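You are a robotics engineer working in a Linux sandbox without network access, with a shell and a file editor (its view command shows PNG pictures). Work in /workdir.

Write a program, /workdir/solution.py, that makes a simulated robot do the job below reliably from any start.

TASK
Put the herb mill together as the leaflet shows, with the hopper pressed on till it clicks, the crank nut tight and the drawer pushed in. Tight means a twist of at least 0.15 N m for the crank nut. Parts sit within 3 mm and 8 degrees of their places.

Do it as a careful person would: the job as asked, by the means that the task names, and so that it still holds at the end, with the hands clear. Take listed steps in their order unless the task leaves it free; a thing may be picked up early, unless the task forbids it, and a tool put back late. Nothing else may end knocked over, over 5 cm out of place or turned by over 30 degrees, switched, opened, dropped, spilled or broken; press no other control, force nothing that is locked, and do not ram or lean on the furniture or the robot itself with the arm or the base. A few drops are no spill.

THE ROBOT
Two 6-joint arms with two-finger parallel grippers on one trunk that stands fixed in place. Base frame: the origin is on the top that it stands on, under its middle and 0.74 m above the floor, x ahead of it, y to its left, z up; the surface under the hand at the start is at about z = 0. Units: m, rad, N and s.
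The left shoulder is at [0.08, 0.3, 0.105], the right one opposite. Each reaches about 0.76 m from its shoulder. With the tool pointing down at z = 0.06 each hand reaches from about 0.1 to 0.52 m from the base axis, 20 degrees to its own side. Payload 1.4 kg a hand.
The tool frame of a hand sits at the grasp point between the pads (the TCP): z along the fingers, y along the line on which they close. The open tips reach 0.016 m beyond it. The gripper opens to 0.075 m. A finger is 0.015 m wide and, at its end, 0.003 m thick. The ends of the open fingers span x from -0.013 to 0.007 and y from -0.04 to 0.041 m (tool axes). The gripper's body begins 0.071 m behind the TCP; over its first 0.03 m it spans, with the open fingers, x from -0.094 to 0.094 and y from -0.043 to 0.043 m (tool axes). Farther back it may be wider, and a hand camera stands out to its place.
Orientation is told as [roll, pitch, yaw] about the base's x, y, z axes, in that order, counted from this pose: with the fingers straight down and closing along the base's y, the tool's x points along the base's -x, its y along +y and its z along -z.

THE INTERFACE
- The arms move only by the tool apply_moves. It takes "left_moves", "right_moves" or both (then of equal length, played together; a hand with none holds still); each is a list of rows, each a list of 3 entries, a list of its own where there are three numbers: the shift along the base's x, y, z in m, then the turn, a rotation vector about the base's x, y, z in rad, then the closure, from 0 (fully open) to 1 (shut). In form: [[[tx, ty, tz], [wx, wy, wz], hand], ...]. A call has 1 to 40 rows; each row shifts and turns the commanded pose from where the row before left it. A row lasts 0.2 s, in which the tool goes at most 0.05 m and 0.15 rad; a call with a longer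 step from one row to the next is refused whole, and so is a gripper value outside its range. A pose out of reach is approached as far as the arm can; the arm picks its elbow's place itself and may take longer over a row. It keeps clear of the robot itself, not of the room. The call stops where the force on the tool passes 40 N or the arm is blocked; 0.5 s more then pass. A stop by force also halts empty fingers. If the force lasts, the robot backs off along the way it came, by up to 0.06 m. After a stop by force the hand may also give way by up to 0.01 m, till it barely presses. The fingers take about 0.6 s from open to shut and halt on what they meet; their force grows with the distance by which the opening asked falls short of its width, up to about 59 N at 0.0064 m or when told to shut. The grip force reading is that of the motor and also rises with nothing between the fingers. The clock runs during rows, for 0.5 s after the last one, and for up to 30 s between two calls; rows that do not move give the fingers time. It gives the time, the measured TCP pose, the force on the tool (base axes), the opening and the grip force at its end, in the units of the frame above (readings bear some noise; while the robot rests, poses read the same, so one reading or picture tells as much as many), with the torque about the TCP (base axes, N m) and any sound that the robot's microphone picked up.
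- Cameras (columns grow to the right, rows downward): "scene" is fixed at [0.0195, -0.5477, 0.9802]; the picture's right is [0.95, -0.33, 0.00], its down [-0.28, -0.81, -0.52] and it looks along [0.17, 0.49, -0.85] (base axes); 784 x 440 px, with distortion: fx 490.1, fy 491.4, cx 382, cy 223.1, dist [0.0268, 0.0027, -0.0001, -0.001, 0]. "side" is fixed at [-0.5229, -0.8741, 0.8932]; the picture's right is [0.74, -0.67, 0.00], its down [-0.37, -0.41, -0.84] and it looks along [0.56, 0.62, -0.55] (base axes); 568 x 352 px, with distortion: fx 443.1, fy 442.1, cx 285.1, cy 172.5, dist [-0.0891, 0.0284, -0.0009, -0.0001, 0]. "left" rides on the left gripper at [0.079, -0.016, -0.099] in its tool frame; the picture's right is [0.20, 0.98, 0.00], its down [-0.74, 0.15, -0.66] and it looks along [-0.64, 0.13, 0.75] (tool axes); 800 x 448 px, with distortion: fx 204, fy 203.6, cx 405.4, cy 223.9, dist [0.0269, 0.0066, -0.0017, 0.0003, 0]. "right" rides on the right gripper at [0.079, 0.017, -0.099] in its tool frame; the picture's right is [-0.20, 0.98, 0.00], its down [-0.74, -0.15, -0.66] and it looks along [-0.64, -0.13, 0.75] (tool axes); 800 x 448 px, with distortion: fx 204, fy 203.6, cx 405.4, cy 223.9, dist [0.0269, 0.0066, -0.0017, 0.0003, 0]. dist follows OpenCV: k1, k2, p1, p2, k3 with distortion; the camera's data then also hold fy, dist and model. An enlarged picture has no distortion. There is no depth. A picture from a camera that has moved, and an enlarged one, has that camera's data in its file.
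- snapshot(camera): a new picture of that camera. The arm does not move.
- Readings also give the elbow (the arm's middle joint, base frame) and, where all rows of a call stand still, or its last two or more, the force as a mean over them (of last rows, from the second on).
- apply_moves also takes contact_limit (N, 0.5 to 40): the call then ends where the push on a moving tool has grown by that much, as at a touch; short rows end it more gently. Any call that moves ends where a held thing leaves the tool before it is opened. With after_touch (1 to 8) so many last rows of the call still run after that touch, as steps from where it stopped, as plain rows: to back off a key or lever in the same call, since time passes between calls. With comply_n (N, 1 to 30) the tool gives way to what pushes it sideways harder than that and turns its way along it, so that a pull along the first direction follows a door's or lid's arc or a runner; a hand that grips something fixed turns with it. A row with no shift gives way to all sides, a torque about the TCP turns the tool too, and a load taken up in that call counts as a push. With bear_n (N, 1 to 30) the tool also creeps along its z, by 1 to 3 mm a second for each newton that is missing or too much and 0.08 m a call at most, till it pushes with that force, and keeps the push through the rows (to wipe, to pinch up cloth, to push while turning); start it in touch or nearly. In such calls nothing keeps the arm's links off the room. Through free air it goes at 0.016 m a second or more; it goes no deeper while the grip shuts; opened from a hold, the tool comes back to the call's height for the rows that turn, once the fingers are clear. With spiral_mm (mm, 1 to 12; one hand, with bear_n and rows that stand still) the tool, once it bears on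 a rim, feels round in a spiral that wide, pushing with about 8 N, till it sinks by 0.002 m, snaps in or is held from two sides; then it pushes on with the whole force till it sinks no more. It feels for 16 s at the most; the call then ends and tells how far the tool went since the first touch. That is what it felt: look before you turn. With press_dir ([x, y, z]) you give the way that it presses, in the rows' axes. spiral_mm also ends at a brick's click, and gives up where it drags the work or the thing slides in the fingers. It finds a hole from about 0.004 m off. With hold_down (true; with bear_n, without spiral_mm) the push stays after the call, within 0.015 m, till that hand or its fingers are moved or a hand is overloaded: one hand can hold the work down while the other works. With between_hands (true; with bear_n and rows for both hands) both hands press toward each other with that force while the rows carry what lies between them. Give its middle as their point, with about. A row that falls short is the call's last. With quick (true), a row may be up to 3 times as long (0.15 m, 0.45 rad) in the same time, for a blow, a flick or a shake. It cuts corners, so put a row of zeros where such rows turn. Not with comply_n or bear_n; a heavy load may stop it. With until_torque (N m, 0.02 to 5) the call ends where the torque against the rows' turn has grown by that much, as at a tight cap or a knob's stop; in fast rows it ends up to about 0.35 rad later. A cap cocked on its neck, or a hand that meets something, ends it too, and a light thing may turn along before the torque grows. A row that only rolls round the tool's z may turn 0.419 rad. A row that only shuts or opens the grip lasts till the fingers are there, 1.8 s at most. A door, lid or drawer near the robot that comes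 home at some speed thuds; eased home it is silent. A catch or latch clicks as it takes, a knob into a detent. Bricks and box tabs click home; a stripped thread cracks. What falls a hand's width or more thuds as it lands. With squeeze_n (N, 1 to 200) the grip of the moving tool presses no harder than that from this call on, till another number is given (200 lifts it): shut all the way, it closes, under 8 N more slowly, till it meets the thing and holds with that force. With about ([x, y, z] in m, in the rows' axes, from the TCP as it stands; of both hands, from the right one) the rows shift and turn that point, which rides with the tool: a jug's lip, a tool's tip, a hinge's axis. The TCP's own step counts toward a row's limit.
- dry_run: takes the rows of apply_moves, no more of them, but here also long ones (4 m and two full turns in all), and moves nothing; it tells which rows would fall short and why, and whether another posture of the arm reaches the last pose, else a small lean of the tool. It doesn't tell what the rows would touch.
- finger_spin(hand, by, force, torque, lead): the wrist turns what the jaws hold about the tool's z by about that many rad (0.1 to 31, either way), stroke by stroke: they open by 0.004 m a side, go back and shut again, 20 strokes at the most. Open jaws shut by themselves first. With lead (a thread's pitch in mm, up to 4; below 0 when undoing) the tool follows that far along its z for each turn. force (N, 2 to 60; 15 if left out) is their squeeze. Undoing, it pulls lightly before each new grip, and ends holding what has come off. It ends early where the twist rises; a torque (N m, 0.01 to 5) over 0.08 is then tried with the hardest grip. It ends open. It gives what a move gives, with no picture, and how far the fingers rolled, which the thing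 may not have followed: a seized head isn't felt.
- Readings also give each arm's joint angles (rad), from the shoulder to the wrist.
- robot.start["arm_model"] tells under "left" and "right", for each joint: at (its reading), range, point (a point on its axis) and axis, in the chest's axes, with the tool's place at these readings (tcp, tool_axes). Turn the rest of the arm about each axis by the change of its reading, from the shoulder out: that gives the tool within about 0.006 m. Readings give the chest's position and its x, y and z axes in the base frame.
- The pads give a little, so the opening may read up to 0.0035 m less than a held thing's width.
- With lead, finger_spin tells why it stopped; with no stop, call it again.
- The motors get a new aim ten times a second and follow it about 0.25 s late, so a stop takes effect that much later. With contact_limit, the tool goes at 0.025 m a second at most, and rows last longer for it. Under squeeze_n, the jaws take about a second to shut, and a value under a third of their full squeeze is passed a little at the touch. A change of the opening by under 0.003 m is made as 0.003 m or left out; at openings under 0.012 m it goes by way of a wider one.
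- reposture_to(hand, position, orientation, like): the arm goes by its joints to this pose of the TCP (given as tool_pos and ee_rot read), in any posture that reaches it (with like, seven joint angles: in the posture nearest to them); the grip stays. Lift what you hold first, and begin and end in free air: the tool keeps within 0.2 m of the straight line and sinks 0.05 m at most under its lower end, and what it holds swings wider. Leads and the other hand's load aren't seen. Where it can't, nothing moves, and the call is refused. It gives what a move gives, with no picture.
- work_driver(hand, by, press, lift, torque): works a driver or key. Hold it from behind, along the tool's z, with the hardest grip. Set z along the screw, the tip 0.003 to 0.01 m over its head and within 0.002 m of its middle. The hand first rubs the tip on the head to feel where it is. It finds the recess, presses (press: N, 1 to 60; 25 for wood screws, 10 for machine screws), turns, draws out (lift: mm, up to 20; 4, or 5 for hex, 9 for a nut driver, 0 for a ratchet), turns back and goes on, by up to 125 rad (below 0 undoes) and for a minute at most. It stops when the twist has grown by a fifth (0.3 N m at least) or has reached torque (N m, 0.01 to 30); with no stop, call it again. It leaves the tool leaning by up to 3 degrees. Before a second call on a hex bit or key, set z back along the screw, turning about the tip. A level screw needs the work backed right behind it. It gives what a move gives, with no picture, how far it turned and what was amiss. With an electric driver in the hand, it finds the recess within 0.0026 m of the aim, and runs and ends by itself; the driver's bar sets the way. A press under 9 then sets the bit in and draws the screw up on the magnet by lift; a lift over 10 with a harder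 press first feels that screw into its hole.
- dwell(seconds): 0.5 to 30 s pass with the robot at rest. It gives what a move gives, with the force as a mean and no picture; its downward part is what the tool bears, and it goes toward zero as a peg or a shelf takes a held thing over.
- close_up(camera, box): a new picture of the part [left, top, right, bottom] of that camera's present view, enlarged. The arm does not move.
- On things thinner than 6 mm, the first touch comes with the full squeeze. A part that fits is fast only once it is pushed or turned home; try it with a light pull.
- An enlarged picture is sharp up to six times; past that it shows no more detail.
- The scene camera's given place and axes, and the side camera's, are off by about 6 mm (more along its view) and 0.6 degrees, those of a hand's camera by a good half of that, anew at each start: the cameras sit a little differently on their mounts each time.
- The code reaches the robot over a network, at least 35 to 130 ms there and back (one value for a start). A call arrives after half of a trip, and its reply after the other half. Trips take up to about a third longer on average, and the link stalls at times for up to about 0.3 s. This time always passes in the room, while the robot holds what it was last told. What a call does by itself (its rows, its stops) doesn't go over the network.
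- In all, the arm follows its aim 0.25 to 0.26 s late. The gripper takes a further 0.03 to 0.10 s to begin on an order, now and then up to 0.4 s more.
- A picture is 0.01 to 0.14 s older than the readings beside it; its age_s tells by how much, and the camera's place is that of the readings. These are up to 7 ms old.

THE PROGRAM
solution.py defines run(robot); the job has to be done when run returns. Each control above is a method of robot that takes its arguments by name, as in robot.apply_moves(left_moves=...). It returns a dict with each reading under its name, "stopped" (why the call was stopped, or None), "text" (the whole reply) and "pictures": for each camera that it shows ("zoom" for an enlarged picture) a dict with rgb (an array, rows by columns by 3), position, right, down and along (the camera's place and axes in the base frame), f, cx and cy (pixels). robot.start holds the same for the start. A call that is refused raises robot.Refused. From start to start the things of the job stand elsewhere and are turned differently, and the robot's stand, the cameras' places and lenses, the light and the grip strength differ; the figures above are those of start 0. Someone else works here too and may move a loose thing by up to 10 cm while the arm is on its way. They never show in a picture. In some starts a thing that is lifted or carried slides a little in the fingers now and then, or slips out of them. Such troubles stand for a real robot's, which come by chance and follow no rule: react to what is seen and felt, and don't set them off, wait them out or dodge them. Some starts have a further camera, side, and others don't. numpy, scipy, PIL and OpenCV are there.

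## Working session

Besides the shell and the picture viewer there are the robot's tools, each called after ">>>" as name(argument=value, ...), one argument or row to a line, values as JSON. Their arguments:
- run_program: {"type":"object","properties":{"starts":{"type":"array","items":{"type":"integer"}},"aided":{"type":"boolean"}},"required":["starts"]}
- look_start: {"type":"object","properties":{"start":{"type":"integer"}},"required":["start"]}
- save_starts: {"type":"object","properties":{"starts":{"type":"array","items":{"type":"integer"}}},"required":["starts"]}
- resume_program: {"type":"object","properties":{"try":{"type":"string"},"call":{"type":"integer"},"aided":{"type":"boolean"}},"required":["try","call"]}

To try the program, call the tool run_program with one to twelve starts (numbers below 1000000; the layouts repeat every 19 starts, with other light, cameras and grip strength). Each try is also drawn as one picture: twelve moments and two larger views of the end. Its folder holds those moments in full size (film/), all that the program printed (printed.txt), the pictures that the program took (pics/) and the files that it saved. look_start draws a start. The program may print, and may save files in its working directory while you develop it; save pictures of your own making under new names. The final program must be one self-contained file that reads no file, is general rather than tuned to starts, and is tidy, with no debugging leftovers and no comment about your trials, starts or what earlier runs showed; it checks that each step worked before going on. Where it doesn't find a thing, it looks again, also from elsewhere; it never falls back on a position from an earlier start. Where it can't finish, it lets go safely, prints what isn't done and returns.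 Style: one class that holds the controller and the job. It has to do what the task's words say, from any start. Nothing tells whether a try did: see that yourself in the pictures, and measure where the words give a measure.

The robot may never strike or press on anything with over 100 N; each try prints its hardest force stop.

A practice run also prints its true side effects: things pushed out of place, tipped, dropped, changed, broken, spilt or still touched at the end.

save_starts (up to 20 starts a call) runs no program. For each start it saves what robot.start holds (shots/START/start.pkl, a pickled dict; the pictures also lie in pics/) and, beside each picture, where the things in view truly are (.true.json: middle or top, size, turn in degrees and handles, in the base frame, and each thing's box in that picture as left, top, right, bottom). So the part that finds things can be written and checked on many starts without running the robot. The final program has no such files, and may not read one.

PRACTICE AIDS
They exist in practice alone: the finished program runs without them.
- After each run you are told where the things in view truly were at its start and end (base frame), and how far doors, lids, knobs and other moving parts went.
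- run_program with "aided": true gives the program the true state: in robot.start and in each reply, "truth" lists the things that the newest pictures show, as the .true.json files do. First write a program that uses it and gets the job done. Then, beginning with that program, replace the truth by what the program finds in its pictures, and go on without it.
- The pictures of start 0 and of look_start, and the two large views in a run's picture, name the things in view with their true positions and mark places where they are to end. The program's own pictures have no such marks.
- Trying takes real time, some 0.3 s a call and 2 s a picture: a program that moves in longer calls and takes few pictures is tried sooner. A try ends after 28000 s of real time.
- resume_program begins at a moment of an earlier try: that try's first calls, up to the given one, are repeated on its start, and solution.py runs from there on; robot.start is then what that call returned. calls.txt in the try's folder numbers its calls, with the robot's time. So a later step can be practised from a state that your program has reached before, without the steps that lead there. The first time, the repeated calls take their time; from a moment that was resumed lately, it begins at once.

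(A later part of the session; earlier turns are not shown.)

```bash
cd /workdir; sed -n '1,/^def match/p' src/c_vision.py; sed -n '1,/^def plate_shape/p' src/b_shapes.py | head -40
```

```text
# ---------------------------------------------------------------- pictures

def make_view(picture, gains=1):
    rgb = np.asarray(picture["rgb"])
    pose = pose_from(picture["position"], np.transpose([picture[key] for key in ("right", "down", "along")]))
    return Record(rgb=rgb, gains=gains, image=np.sqrt((rgb + 4.) * gains).astype(np.float32) * 16, layers={},
                  pose=pose, size=np.array(rgb.shape[1::-1]), centre=np.array([picture["cx"], picture["cy"]]),
                  focal=np.array([picture["f"], picture.get("fy", picture["f"])]), dist=picture.get("dist"))


def through_lens(view, local):
    """Pixels of points in the camera's frame."""
    depth = np.maximum(local[..., Z], 1e-3)
    x, y = local[..., X] / depth, local[..., Y] / depth
    if view.dist is not None:
        k1, k2, p1, p2, k3 = view.dist
        r2 = x * x + y * y
        capped = np.minimum(r2, 6)
        gain = 1 + capped * (k1 + capped * (k2 + capped * k3)) + 2 * (p1 * y + p2 * x)
        x, y = x * gain + p2 * r2, y * gain + p1 * r2
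    return np.stack([x * view.focal[0] + view.centre[0], y * view.focal[1] + view.centre[1]], -1)


def pixels(view, points):
    return through_lens(view, moved(inverse(view.pose), points))


def in_picture(view, uv, margin=3):
    return ((uv > margin) & (uv < view.size - 1 - margin)).all(-1)


def sample(image, uv):
    uv = np.clip(uv, -9, 9999).astype(np.float32)
    return cv2.remap(image, uv[..., 0], uv[..., 1], cv2.INTER_LINEAR, borderMode=cv2.BORDER_REPLICATE)


def balanced(picture, points, colour):
    """A view without the camera's colour cast, judged by points of which most have the given colour."""
    view = make_view(picture)
    uv = pixels(view, points)
    ratios = colour / sample(blurred(view, 2.5), uv[None, in_picture(view, uv)])[0] ** 2
    return make_view(picture, np.clip(np.median(ratios / ratios[:, 1:2], 0), .7, 1.4))


def blurred(view, sigma):
    if sigma not in view.layers:
        view.layers[sigma] = cv2.GaussianBlur(view.image, (0, 0), sigma)
    return view.layers[sigma]


def likeness(colours, paint):
    """How well colours fit a paint, from 0 to 1."""
    red, green, blue = np.moveaxis(2 * np.log(colours), -1, 0)
    redness, blueness, limits = red - green, red + blue - 2 * green, PAINTS[paint]
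    within = np.minimum(np.minimum(redness - limits[..., 0], limits[..., 1] - redness),
                        np.minimum(blueness - limits[..., 2], limits[..., 3] - blueness))
    return np.clip(.5 + within / .08, 0, 1)


def evidence(view, level):
    """Where edges of eight directions and each paint lie near, at 2 ** level pixels to the cell."""
    if ("cells", level) not in view.layers:
        if level == 1:
            image = cv2.resize(blurred(view, .7), None, fx=.5, fy=.5, interpolation=cv2.INTER_AREA)
            gx, gy = (cv2.Sobel(image, -1, *order) / 4 for order in ((1, 0), (0, 1)))
            xx, yy, xy = (gx * gx).sum(2), (gy * gy).sum(2), (gx * gy).sum(2)
            strength = np.clip((np.sqrt(np.hypot(xx - yy, 2 * xy)) - 4) / 14, 0, 1)
            doubled = np.arctan2(2 * xy, xx - yy)
            cells = [strength * np.clip(np.cos(doubled - i * np.float32(PI / 4)) * 2.5 - 1.3, 0, 1) for i in range(8)]
            cells += [likeness(image, paint) for paint in range(len(PAINTS))]
        else:
            evidence(view, level - 1)
            cells = [np.ascontiguousarray(cv2.dilate(cell, np.ones((2, 2)), anchor=(0, 0))[::2, ::2])
                     for cell in view.layers["cells", level - 1]]
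        view.layers["cells", level] = cells
    if ("near", level) not in view.layers:
        view.layers["near", level] = np.array([
            (cv2.blur(cv2.dilate(cell, np.ones((3, 3))), (3, 3)) * 2 + cv2.GaussianBlur(cell, (3, 3), 0)) / 2.6
            for cell in view.layers["cells", level]])
    return view.layers["near", level]


def cast(eye, targets, faces):
    """For the ray through each target, the first face it meets and how near: 1 at the target, 0 for none."""
    a, b, c = (faces - eye).astype(np.float32).swapaxes(0, 1)
    planes = np.cross(b, c), np.cross(c, a), np.cross(a, b)
    volume = (planes[0] * a).sum(1, keepdims=True)
    volume[np.abs(volume) < 1e-13] = np.inf
    u, v, w = ((targets - eye).astype(np.float32) @ (plane / volume).T for plane in planes)
    nearness = (u + v + w) * (np.minimum(np.minimum(u, v), w) >= 0)
    first = nearness.argmax(1)
    return first, nearness[np.arange(len(first)), first]


def outline(shape, eye):
    """Points and tangents of the shape's edges and of its outline as seen from the eye."""
    points, tangents = [shape.points], [shape.tangents]
    for pose, (r0, z0, r1, z1, count) in shape.cones:
        x, y, z = moved(inverse(pose), eye)
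        cosine = (r0 + (r1 - r0) * (z - z0) / (z1 - z0)) / (np.hypot(x, y) + 1e-9)
        for side in (1, -1) if abs(cosine) < .98 else ():
            angle = np.arctan2(y, x) + side * np.arccos(cosine)
            a, b = moved(pose, [(r * np.cos(angle), r * np.sin(angle), h) for r, h in ((r0, z0), (r1, z1))])
            points.append(a + np.outer((np.arange(count) + .5) / count, b - a))
            tangents.append(np.tile(unit(b - a), (count, 1)))
    return np.concatenate(points), np.concatenate(tangents)


def visible_marks(view, shape, pose, cover, most):
    """The shape's edge points that the view should show past the cover, with the paints on their two sides."""
    eye = moved(inverse(pose), view.pose[:3, 3])
    points, tangents = outline(shape, eye)
    local = moved(inverse(view.pose) @ pose, points)
    keep = in_picture(view, through_lens(view, local)) & (local[:, Z] > .02)
    keep = np.flatnonzero(keep & (np.abs((unit(points - eye) * tangents).sum(1)) < .95))
    count, keep = len(keep), keep[thinned(len(keep), 2 * most)]
    if not count:
        return None
    points, tangents = points[keep], tangents[keep]
    away = norm(points - eye, axis=1)
    faces = np.concatenate([shape.faces, moved(inverse(pose), cover.reshape(-1, 3)).reshape(-1, 3, 3)])
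    clear = cast(eye, points, faces)[1] * (1 - .0012 / away) < 1
    if clear.sum() < 12:
        return None
    points, tangents, away = points[clear], tangents[clear], away[clear]
    scale = view.focal[0] / np.median(local[keep, Z])
    aside = max(.0007, 2 / scale)
    across = unit(np.cross(tangents, points - eye)) * aside
    sides = []
    for side in (-1, 1):
        face, nearness = cast(eye, points + side * across, shape.faces)
        sides.append(np.where(nearness > .8, shape.paints[face], ANY))
    return Record(points=points, tangents=tangents, sides=np.array(sides), scale=scale, aside=aside * scale,
                  count=count * clear.mean())


def projected_marks(view, marks, pose):
    """The marks' pixels and normals, and how far they move along these for a twist of the pose."""
    points = moved(pose, marks.points)
    uv, *stepped = pixels(view, points + np.vstack([np.zeros(3), np.eye(3) * 1e-6])[:, None])
    slopes = (np.stack(stepped, -1) - uv[..., None]) / 1e-6
    along = unit(np.einsum("nij,nj->ni", slopes, marks.tangents @ pose[:3, :3].T))
    normals = along[:, ::-1] * [1, -1]
    pull = np.einsum("ni,nij->nj", normals, slopes)
    return uv, normals, np.c_[pull, np.cross(points - pose[:3, 3], pull)]


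def find_edges(view, marks, uv, normals, reach):
    """The offset along each normal to the likeliest edge within about reach pixels, and its quality."""
    step = max(.5, reach / 6)
    offsets = np.arange(-20, 21) * step
    image = blurred(view, .7 if step < 1 else 1.2 if step < 2.5 else 2.5)
    line = uv[:, None] + offsets[:, None] * normals[:, None]
    along = normals[:, None, ::-1] * [-1, 1] * np.clip(1.5 * step, 1.5, 4)
    profile = sum(sample(image, line + k * along) for k in (-1, 0, 1)) / 3
    span = 2 if step < .8 else 1
    contrast = norm(np.roll(profile, -span, 1) - np.roll(profile, span, 1), axis=2)
    quality = contrast ** 2 / (contrast ** 2 + 81) * (.8 + .2 * contrast / (contrast[:, 3:-3].max(1, keepdims=True) + 1e-6))
    quality *= (contrast >= np.roll(contrast, 1, 1)) & (contrast > np.roll(contrast, -1, 1))
    aside = int(np.clip(round(marks.aside / step), 2, 8))
    for side, paints in zip((-1, 1), marks.sides):
        quality *= .35 + .65 * np.roll(likeness(profile, paints[:, None]), -side * aside, 1)
    best = (quality * np.exp(-.5 * (offsets / reach) ** 2))[:, 5:-5].argmax(1) + 5
    rows = np.arange(len(best))
    a, b, c = (contrast[rows, best + k] for k in (-1, 0, 1))
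    fraction = np.clip(.5 * (a - c) / np.minimum(a - 2 * b + c, -1e-6), -.5, .5)
    return offsets[best] + step * fraction, quality[rows, best] * in_picture(view, uv)


def rough_poses(view, marks, pose, covariance, rng):
    """The few best poses of a coarse-to-fine random search within the covariance, and their blur in pixels."""
    _, normals, slopes = projected_marks(view, marks, pose)
    root = np.linalg.cholesky(covariance)
    _, widths, axes = np.linalg.svd(slopes @ root / np.sqrt(len(slopes)), full_matrices=False)
    if widths[0] < 2:
        return [pose], 2 * widths[0]
    top = next(level for level in range(1, 7) if np.prod(np.maximum(1, 3 * widths / 2 ** level)) < 2500 or level == 6)
    few = thinned(len(normals), 70)
    direction = np.round(np.arctan2(normals[few, 1], normals[few, 0]) / PI * 8).astype(int) % 8
    channels = np.vstack([direction, 8 + marks.sides[:, few]])
    to_twist = (root @ axes.T * (widths > .5)).T

    def rate(guesses, level):
        cells = evidence(view, level)
        uv = through_lens(view, moved(inverse(view.pose) @ nudged(pose, guesses @ to_twist), marks.points[few]))
        column, row = (np.clip((uv[..., k] + .5) / 2 ** level, 0, cells.shape[2 - k] - 1).astype(int) for k in (0, 1))
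        edge, left, right = (cells[channel, row, column] for channel in channels)
        return ((.2 + edge) * (.3 + left) * (.3 + right)).mean(-1) / 2 - .003 * (guesses ** 2).sum(-1)

    def distinct(guesses, rating, apart, count):
        chosen = []
        for _ in range(count):
            chosen.append(guesses[rating.argmax()])
            rating = np.where(norm((guesses - chosen[-1]) * widths, axis=1) < apart, -np.inf, rating)
            if rating.max() < rate(chosen[0][None], level)[0] * .7:
                break
        return np.array(chosen)

    level = top
    guesses = rng.normal(size=(int(np.clip(3 * np.prod(np.maximum(1, 3 * widths / 2 ** top)), 200, 4000)), 6))
    guesses *= np.clip(widths / 2 ** top, .3, 1.2) * (widths > .5)
    guesses[0] = 0
    seeds = distinct(guesses, rate(guesses, top), 1.5 * 2 ** top, 10)
    for level in np.repeat(range(top, 0, -1), 2):
        steps = rng.normal(size=(len(seeds), 50, 6)) * np.minimum(.5, .45 * 2 ** level / (widths + 1e-9)) * (widths > .5)
        steps[:, 0] = 0
        rating = rate(seeds[:, None] + steps, level)
        seeds, rating = seeds + steps[np.arange(len(seeds)), rating.argmax(1)], rating.max(1)
    return nudged(pose, distinct(seeds, rating, 4, 3) @ to_twist), 5


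def refine(view, marks, pose, prior, covariance, reaches):
    """Draws the marks onto the picture's edges, held by the prior pose and its covariance."""
    stiffness = np.linalg.inv(covariance)
    for reach in reaches:
        uv, normals, slopes = projected_marks(view, marks, pose)
        errors, quality = find_edges(view, marks, uv, normals, reach)
        weights = quality / (reach ** 2 + (1.5 * errors) ** 2) * min(1, 150 / len(errors))
        information = slopes.T @ (slopes * weights[:, None])
        pull = slopes.T @ (weights * errors) + stiffness @ twist_between(pose, prior)
        pose = nudged(pose, np.linalg.solve(information + stiffness, pull))
    twist = twist_between(prior, pose)
    return Record(pose=pose, information=information, marks=marks, surprise=twist @ stiffness @ twist,
                  score=np.mean(quality * np.exp(-.5 * (errors / reaches[-1]) ** 2)))


def match(view, shape, pose, covariance, cover, rng):

# ---------------------------------------------------------------- shapes

# Paints, each a range of redness, log(r / g), and of blueness, log(r b / g / g).
ANY, GREEN, GREY, BOARD, WOOD, RED, BRASS = range(7)
PAINTS = np.array([[-99, 99, -99, 99], [-.9, -.13, -1.2, -.15], [-.13, .13, -.2, .2], [.08, .3, -.32, -.05],
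                   [.24, .8, -.47, .05], [.4, 99, .15, 99], [-.13, 1.2, -99, -.48]], np.float32)
FINGER_COLOUR, TABLE_COLOUR = np.array([1.01, 1, .96]), np.array([.75, 1, .82])


def solid(faces=(), paint=ANY, points=(), tangents=(), cones=(), boxes=(), lathes=()):
    """A shape: painted triangles, points along its edges, cones that give outlines, and bodies to keep off."""
    faces = np.reshape(faces, (-1, 3, 3))
    return Record(faces=faces, paints=np.broadcast_to(paint, len(faces)).astype(int),
                  points=np.reshape(points, (-1, 3)), tangents=np.reshape(tangents, (-1, 3)),
                  cones=list(cones), boxes=list(boxes), lathes=list(lathes))


def joined(*shapes):
    stack = {key: np.concatenate([vars(s)[key] for s in shapes]) for key in ("faces", "paints", "points", "tangents")}
    lists = {key: [item for s in shapes for item in vars(s)[key]] for key in ("cones", "boxes", "lathes")}
    return Record(**stack, **lists)


def placed(pose, shape):
    return solid(moved(pose, shape.faces.reshape(-1, 3)), shape.paints, moved(pose, shape.points),
                 shape.tangents @ pose[:3, :3].T,
                 *[[(pose @ own, size) for own, size in items] for items in (shape.cones, shape.boxes, shape.lathes)])


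def wire(corners, step):
    """Visible edges along a chain of corners."""
    corners = np.array(corners, float)
    pieces = []
    for a, b in zip(corners, corners[1:]):
        n = max(1, round(norm(b - a) / step))
        pieces.append(solid(points=a + np.outer((np.arange(n) + .5) / n, b - a), tangents=np.tile(unit(b - a), (n, 1))))
    return joined(*pieces)
```

```bash
cd /workdir && ls src && wc -l src/* && cat src/i_handling.py
```

```text
a_geometry.py
b_shapes.py
c_vision.py
d_search.py
e_parts.py
f_state.py
g_motion.py
h_looking.py
i_handling.py
j_nut.py
k_job.py
   201 src/a_geometry.py
   287 src/b_shapes.py
   272 src/c_vision.py
   112 src/d_search.py
   104 src/e_parts.py
   129 src/f_state.py
   243 src/g_motion.py
   255 src/h_looking.py
   353 src/i_handling.py
   130 src/j_nut.py
   150 src/k_job.py
  2236 total

    # ------------------------------------------------------------ choosing grips

    def rate_paths(self, side, paths, obstacles, gap, margin=.02):
        """Rates paths of tool poses, stacked along the first axis, by the room in the joints and round the arm.

        The last pose of a path is where the arm travels to and from, so it should have a margin.
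        """
        joints = self.joints_for(side, np.array(paths))
        strain = joints[0] ** 2 @ [0, 0, 0, 0, .15, .05] + .4 * (1 + paths[0][..., Z, Z])
        rating = np.clip((joint_room(joints).min(0) - .03) / .25, 0, 1) / (1 + strain)
        room = np.ones(rating.shape)
        for k, step in enumerate(joints):
            if (good := rating * room > 0).any():
                clearance = self.clearance(side, step[good], obstacles, gap, margin=margin * (k == len(joints) - 1))
                room[good] = np.clip(clearance, 0, room[good])
        return rating * room

    def reach_ratings(self, side, name, tools):
        """Rates tool poses for taking a part up or setting it down."""
        return self.rate_paths(side, [tools, shift(LIFT * UP) @ tools, tools @ APPROACH],
                               self.obstacles(name), PARTS[name].width + OPENING)

    def pick_ratings(self, side, name, pose, holds, skew=0.):
        """For each of the grips on a part at a pose, its rating and the tool's pose, which may be turned askew."""
        part = PARTS[name]
        tools = pose @ part.likes[:, None] @ holds
        tools = swivelled(tools, moved(tools, PAD * UP), skew)
        rating = self.reach_ratings(side, name, tools)
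        good = rating > 0
        rating[good] *= self.rate_paths(side, [tools[good], tools[good] @ APPROACH], [(pose, part.shape)],
                                        part.width + OPENING, 0) > .05
        return best_of(rating, tools)

    def seats(self, name):
        """The poses in the base's frame in which a part is rightly seated."""
        if name != "crank":
            return PARTS[name].seat @ PARTS[name].likes
        shank = heading(inverse(self.pose("base")) @ self.pose("spindle"))
        return PARTS[name].seat @ turn(Z, shank + np.arange(4) * PI / 2)

    def seat_ratings(self, side, name, holds, base=None, obstacles=None):
        """For each of the grips, the rating of seating a part with it, and the tool's pose in the seat."""
        part, base = PARTS[name], self.pose("base") if base is None else base
        tools, last, hover = (base @ shift(part.way * height) @ self.seats(name)[:, None] @ holds
                              for height in (0, max(.002, part.release), part.gates[0][0] + HOVER))
        return best_of(self.rate_paths(side, [last, hover, last @ APPROACH], obstacles or self.obstacles(name),
                                       part.width + OPENING / 2), tools)

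    def free_spots(self, name):
        """Level places for a part, those first that are roomy and well within the hands' reach."""
        x, y = every(np.arange(-.24, .12, .02), np.arange(-.44, .45, .02))
        around = moved(turn(Z, np.arange(16) * PI / 8), [PARTS[name].size + .012, 0, 0])
        heights = ground_height(np.c_[x, y, 0 * x] + around[:, None])
        spots = moved(self.pose("bench"), np.c_[x, y, heights[0]][np.ptp(heights, axis=0) == 0])
        others = self.obstacles(name, "bench") + [(self.pose("bench"), SURROUNDINGS)]
        room = np.min([distance_to(shape, moved(inverse(pose), spots)) for pose, shape in others], 0) - PARTS[name].size
        reaches = cdist(spots, [foot[:3, 3] for foot in FEET.values()])
        rating = np.minimum(room, .09) - 3 * ((reaches.min(1) - .32) ** 2 + np.maximum(0, reaches.max(1) - .42) ** 2)
        rating[room < .025] = -np.inf
        while rating.max() > -np.inf:
            yield (spot := spots[rating.argmax()])
            rating[norm(spots - spot, axis=1) < .09] = -np.inf

    def layings(self, name, spot):
        """The ways to lay a part on a spot: each pose that it comes to rest in, with those to let it go in."""
        part = PARTS[name]
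        for rest in part.rests:
            drops = np.array([grounded(part.shape, turn(Y, lean) @ rest) for lean in {0, part.leeway, -part.leeway}])
            for frame in shift(spot) @ turn(Z, np.arange(12) * PI / 6):
                yield frame @ rest, frame @ drops

    def plan(self, name, skew):
        """The hand and the tool's pose to pick a part with, and where to lay it down if it can't go straight on.

        Where no single laying lets it be seated afterwards, one that turns it more upright will do.
        """
        part, pose = PARTS[name], self.pose(name)
        picks = {side: self.pick_ratings(side, name, pose, part.grips, skew) for side in SIDES}
        if not any(ratings.any() for ratings, _ in picks.values()):
            return None
        seating = {side: self.seat_ratings(side, name, part.grips)[0] for side in SIDES}
        best = (0, None, None, None)

        def offer(side, ratings, tools, goal):
            return max(best, (ratings.max(), side, tools[ratings.argmax()], goal), key=lambda choice: choice[0])

        for side in SIDES:
            best = offer(side, picks[side][0] * seating[side], picks[side][1], None)
        for spot in islice(self.free_spots(name), 8):
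            if best[0] > FAIR_RATING * (1 if best[3] is None else .3):
                break
            for rest, drops in self.layings(name, spot):
                onward = max([.02 * (rest[Z, Z] - pose[Z, Z] - .5)]
                             + [(self.pick_ratings(side, name, rest, part.grips[ratings > 0])[0] * ratings[ratings > 0]).max()
                                for side, ratings in seating.items() if ratings.any()])
                for side, (ratings, tools) in picks.items():
                    for drop in drops if ratings.any() and .5 * onward > best[0] else ():
                        laying = self.pick_ratings(side, name, drop, part.grips[ratings > 0])[0]
                        best = offer(side, .5 * onward * laying * ratings[ratings > 0], tools[ratings > 0], [(rest, [drop])])
        return best[1:] if best[0] > POOR_RATING else None

    # ------------------------------------------------------------ picking and letting go

    def pick(self, side, name, tool, skew):
        """Takes a part with the tool at about that pose, and lifts it. A skew grip swivels it into line."""
        self.reach_to(side, name, inverse(self.pose(name)) @ tool, PARTS[name].width + OPENING)
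        self.fingers(side, 0)
        pose = swivelled(self.pose(name), moved(self.pose(side), PAD * UP), skew)
        self.put(name, pose, spread(*[.001] * 3, *[.03] * 3) * (1 + 10 * abs(skew)), side)
        if not self.withdraw(side, name):
            self.line(side, shift(LIFT * UP) @ self.pose(side), pace=.4)
        self.check_hold(side, name)

    def withdraw(self, side, name):
        """If a held part is in the mill, takes it out the way it goes in."""
        if not self.in_mill(name, .025):
            return False
        part = PARTS[name]
        out = self.pose("base")[:3, :3] @ part.way * (part.gates[0][0] + HOVER - self.height(name))
        self.line(side, shift(out) @ self.pose(side), pace=.3, free=False)
        return True

    def may_have_slid(self, side, name, amount):
        """Adds the doubt that a held part has slid along the pads or turned between them."""
        axes = np.kron(np.eye(2), self.pose(side)[:3, :3])
        carry = lever(self.pose(name)[:3, 3] - moved(self.pose(side), PAD * UP)) @ axes
        self.loosen(name, carry @ spread(1, .1, 1, 6, 20, 8) @ carry.T * amount ** 2)

    def find_held(self, side, name):
        """Finds a held part anew in the fingers; returns whether it is well in them."""
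        gap = self.things[side].gap
        for amount, least in ((.004, FAIR_MERIT), (.012, GOOD_MERIT)) if gap > EMPTY_GAP else ():
            self.may_have_slid(side, name, amount)
            if self.look(side, name, least=least)[0]:
                return np.abs(gap - PARTS[name].widths + .0005).min() < .0025
        return False

    def check_hold(self, side, name):
        if not self.find_held(side, name):
            raise Setback(f"the {name} isn't well in the hand")

    def let_go(self, side, name, parent=None):
        """Opens a hand a little and draws it back from the part."""
        self.fingers(side, PARTS[name].width + OPENING / 2)
        self.put(name, self.pose(name), spread(.001, .001, .002, .04, .04, .02), parent)
        self.line(side, self.pose(side) @ APPROACH, pace=.4)

    def lay_down(self, side, name, layings):
        """Sets a held part on the bench in the best of the ways, and finds it again where it should come to rest."""
        rests, drops = map(np.array, zip(*[(rest, drop) for rest, drops in layings for drop in drops]))
        drops, grip = drops @ PARTS[name].likes[:, None], inverse(self.things[name].pose)
        ratings, drops = best_of(self.reach_ratings(side, name, drops @ grip), drops)
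        if not ratings.any():
            raise Setback(f"the {name} can't be laid down with this grip")
        rest, drop = rests[ratings.argmax()], drops[ratings.argmax()]
        self.travel(side, self.joints_for(side, shift(LIFT * UP) @ drop @ grip))
        self.find_held(side, name)
        for height in (.006, -.003):
            self.line(side, shift(height * UP) @ drop @ inverse(self.things[name].pose), pace=.3, free=False)
        self.let_go(side, name)
        self.suppose(name, rest, .1)
        self.confirm(name)

    # ------------------------------------------------------------ seating

    def over_seat(self, name, seat, height, guide="base"):
        """The pose of a part at a height over its seat, centred on the axis of the guiding part."""
        pose = self.pose("base") @ shift(height * PARTS[name].way) @ seat
        if guide == "base":
            return pose
        if name == "crank":
            pose = pose @ turn(Z, wrapped(heading(self.pose(guide)) - heading(pose), PI / 2))
        bore = HUB_HEIGHT * UP * (name == "hopper")
        aside = moved(inverse(self.pose(guide)) @ pose, bore) * [1, 1, 0]
        return shift(-self.pose(guide)[:3, :3] @ aside) @ pose

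    def watch(self, side, name, seat, height, guide):
        """Looks with both hands at a held part and its guide; returns how far it is aside of its way, and its height."""
        points = np.vstack([moved(pose, PARTS[name].hull)
                            for pose in (self.pose(name), self.over_seat(name, seat, max(0, height - HOVER)))])
        if guide == "spindle":
            points = np.vstack([points, moved(self.pose(guide), np.outer([.09, .113], UP))])
        names = [guide, "ring", name] if name == "spindle" else [guide, name]
        if max(self.look(eye, *names, points=points)[-1] for eye in (side, OTHER[side])) < LEAST_MERIT:
            self.check_hold(side, name)
        way = self.pose("base")[:3, :3] @ PARTS[name].way
        miss = twist_between(self.over_seat(name, seat, height, guide), self.pose(name))
        return norm(np.cross(miss[:3], way)) + .02 * norm(miss[3:]), height + miss[:3] @ way

    def steer(self, side, name, seat, height, guide, detour=None):
        """Moves a held part to a height over its seat, maybe by way of shifts aside, and watches it there."""
        free = min(height, self.height(name)) > PARTS[name].gates[0][0] + .001
        tool = self.over_seat(name, seat, height, guide) @ inverse(self.things[name].pose)
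        if detour is None:
            self.line(side, tool, pace=.3, free=free)
        else:
            self.drive(side, self.joints_for(side, shift(detour @ self.pose("base")[:3, :3].T) @ tool), free=False)
        self.may_have_slid(side, name, .0003 if free else .0008)
        if "spindle" in self.fitted and not free:
            lean = .02 if name == "bush" else .004
            self.loosen("spindle", spread(.0002, .0002, .0001, lean, lean, .03 if name == "crank" else .0001))
        return self.watch(side, name, seat, height, guide)

    def height(self, name):
        """How far a part is from its seat, along its way in."""
        return (inverse(self.pose("base")) @ self.pose(name) - PARTS[name].seat)[:3, 3] @ PARTS[name].way

    def in_mill(self, name, within=.015):
        """Whether a part is in its seat or on the last stretch to it."""
        part, height = PARTS[name], self.height(name)
        aside = norm(self.over_seat(name, part.seat, height)[:3, 3] - self.pose(name)[:3, 3])
        return aside < within and -.015 < height < part.gates[0][0] + HOVER

    def bring(self, side, name):
        """Carries a held part to just before its seat, with the other hand's camera on it; returns the seat."""
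        part, grip = PARTS[name], inverse(self.things[name].pose)
        rating, tools = self.seat_ratings(side, name, grip[None])
        if not rating[0]:
            raise Setback(f"the {name} can't be seated with this grip")
        seat = inverse(self.pose("base")) @ tools[0] @ inverse(grip)
        poses = np.array([self.over_seat(name, seat, height) for height in (part.gates[0][0] + HOVER, 0)])
        path = self.joints_for(side, poses @ grip)
        self.make_room(side, path)
        self.travel(side, self.joints_for(side, shift(.01 * UP) @ poses[0] @ grip))
        self.check_hold(side, name)
        self.face(OTHER[side], moved(poses, part.hull).reshape(-1, 3), [name, *self.fitted], distance=.17, elevation=.45,
                  across=self.pose(side + " camera")[:3, 3], beside=np.vstack([self.things[side].joints, path]))
        if not any(self.look(eye, "base")[0] for eye in (OTHER[side], side)):
            raise Setback("the base isn't where it was")
        if part.gates[0][1] == "spindle":
            self.loosen("spindle", spread(.0002, .0002, .0001, .02, .02, .0001))
        self.watch(side, name, seat, part.gates[0][0] + HOVER, part.gates[0][1])
        return seat

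    def check_lugs(self):
        """Reads anew, with both hands, which way the ring's lugs point: it may have turned in the fingers."""
        views = [view for eye in SIDES if self.measure(view := self.framed(eye, "ring"), "ring")]
        ratings = sum(self.key_support(view, "ring") for view in views)
        if np.max(ratings) > LEAST_SUPPORT:
            self.turn_to_key("ring", ratings)

    def pass_gate(self, side, name, seat, gate, guide, play):
        """Lines a held part up before a narrow and takes it through, feeling for the way where it catches."""
        way = PARTS[name].way
        angles = np.arange(1, 25)[:, None] * PI / 4
        circling = np.sin(angles / 6) * (np.cos(angles) * [1, 0, 0] + np.sin(angles) * np.cross(way, [1, 0, 0]))
        level = gate + .003
        for radius in (.002, .003, .004):
            if name == "ring":
                self.check_lugs()
            for _ in range(4):
                aside, height = self.steer(side, name, seat, level, guide)
                if aside < play:
                    break
                if abs(height - level) > .0015:
                    level = max(level, height) + .002
            for depth, detour in ((.006, None), (.007, radius * circling)):
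                if (height := self.steer(side, name, seat, gate - depth, guide, detour)[1]) < gate - .002:
                    return
            level = max(gate, height) + .005
        raise Setback(f"the {name} won't go in")

    def reach_to(self, side, name, grip, gap, back=APPROACH):
        """Brings a hand from behind to a pose in a part's frame, looking at the part on the way."""
        self.make_room(side, self.joints_for(side, self.pose(name) @ grip @ np.array([np.eye(4), back])))
        self.fingers(side, gap)
        self.travel(side, self.joints_for(side, self.pose(name) @ grip @ back))
        for share, within in ((.4, .005), (.07, .003), (0, .0015)):
            if not self.look(side, name)[0]:
                if name not in self.fitted:
                    self.forget(name)
                raise Setback(f"the {name} isn't where it was")
            self.settle(side, self.pose(name) @ grip @ shift(share * back[:3, 3]), within)

    def press_hopper(self):
        """Presses on the hopper's hub, or on the lid over it, with the fingertips astride the spindle, till it clicks."""
        if self.clicked:
            return
        name, back, choices = "lid" if "lid" in self.fitted else "hopper", APPROACH @ APPROACH, []
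        presses, gap = PRESSES[name]
        tools = (self.pose(name) @ PARTS[name].likes[:, None] @ presses).reshape(-1, 4, 4)
        for side in SIDES:
            ratings = self.rate_paths(side, [tools, tools @ APPROACH, tools @ back], self.obstacles(), gap)
            for tool, rating in zip(tools[ratings > 0], ratings[ratings > 0]):
                joints = self.joints_for(side, tool)
                beyond = effort(joints, -PRESS_FORCES[-1] * UP)
                choices.append((rating * (joint_room(joints + beyond) > 0) / norm(beyond), side, tool))
        if not choices:
            raise Setback("no hand can press the hopper")
        _, side, tool = max(choices, key=lambda choice: choice[0])
        self.reach_to(side, name, inverse(self.pose(name)) @ tool, gap, back)
        hand, tool = self.things[side], self.pose(side)
        for force in PRESS_FORCES:
            if self.aim_at(side, hand.aim + effort(hand.joints, -force * UP), hand.aim)["stopped"] or self.clicked:
                break
        self.line(side, shift(.003 * UP) @ tool, pace=.3, free=False)
        self.line(side, tool @ back)
        if not self.clicked:
            raise Setback("the hopper doesn't click")

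    def read_shank(self):
        """Finds the heading of the spindle's square shank, from two sides."""
        top, ratings, across = moved(self.pose("spindle"), np.outer([.085, .1, .113], UP)), 0, None
        for side in SIDES:
            if self.face(side, top, ["spindle"], distance=.12, elevation=.6, across=across):
                self.look(side, "lid")
                if self.measure(view := self.enlarged(side, top, .006), "spindle"):
                    ratings, across = ratings + self.key_support(view, "spindle"), view.pose[:3, 3]
        if np.max(ratings) < LEAST_SUPPORT:
            raise Setback("the spindle's shank doesn't show")
        self.turn_to_key("spindle", ratings)
        self.things["spindle"].shape = spindle_shape(.0007)

    def insert(self, side, name):
        """Takes a held part through its gates to its seat, and lets it go."""
        part, seat = PARTS[name], self.bring(side, name)
        for gate in part.gates:
            self.pass_gate(side, name, seat, *gate)
        self.steer(side, name, seat, part.release, part.gates[-1][1])
        self.let_go(side, name, "base")
        for eye in SIDES:
            self.look(eye, "base", name)
        if self.height(name) > part.slack:
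            self.confirm(name)

    def rate_drawer_pushes(self, side, base, obstacles, height):
        """The best rating, and that tool pose in the drawer's frame, for pushing it home from so far out."""
        part = PARTS["drawer"]
        home, out, before = (base @ shift(part.way * distance) @ part.seat for distance in (0, height, height + .01))
        paths = [home @ DRAWER_PUSHES, before @ DRAWER_PUSHES, before @ DRAWER_PUSHES @ APPROACH]
        ratings = self.rate_paths(side, paths, obstacles, 0) * self.rate_paths(side, paths[1:], [(out, part.shape)], 0, 0) ** .3
        return ratings.max(), DRAWER_PUSHES[ratings.argmax()]

    def push_drawer(self):
        """Pushes the drawer home by its knob, with the fingers shut."""
        part = PARTS["drawer"]
        height = self.height("drawer")
        choices = {side: self.rate_drawer_pushes(side, self.pose("base"), self.obstacles("drawer"), height) for side in SIDES}
        side = max(SIDES, key=lambda side: choices[side][0])
        rating, push = choices[side]
        if not rating:
            raise Setback("no hand can push the drawer")
        self.reach_to(side, "drawer", shift(.01 * part.way) @ push, 0)
        for beyond in (.004, .008, .012):
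            self.line(side, self.over_seat("drawer", part.seat, -beyond) @ push, pace=.3, free=False)
            self.line(side, self.over_seat("drawer", part.seat, .012) @ push, pace=.3, free=False)
            self.put("drawer", self.over_seat("drawer", part.seat, 0), spread(*[.003] * 3, *[.02] * 3), "base")
            if all(self.look(side, "base", "drawer")) and self.height("drawer") < .0015:
                break
        else:
            raise Setback("the drawer doesn't go home")
        self.line(side, self.pose(side) @ APPROACH)
```

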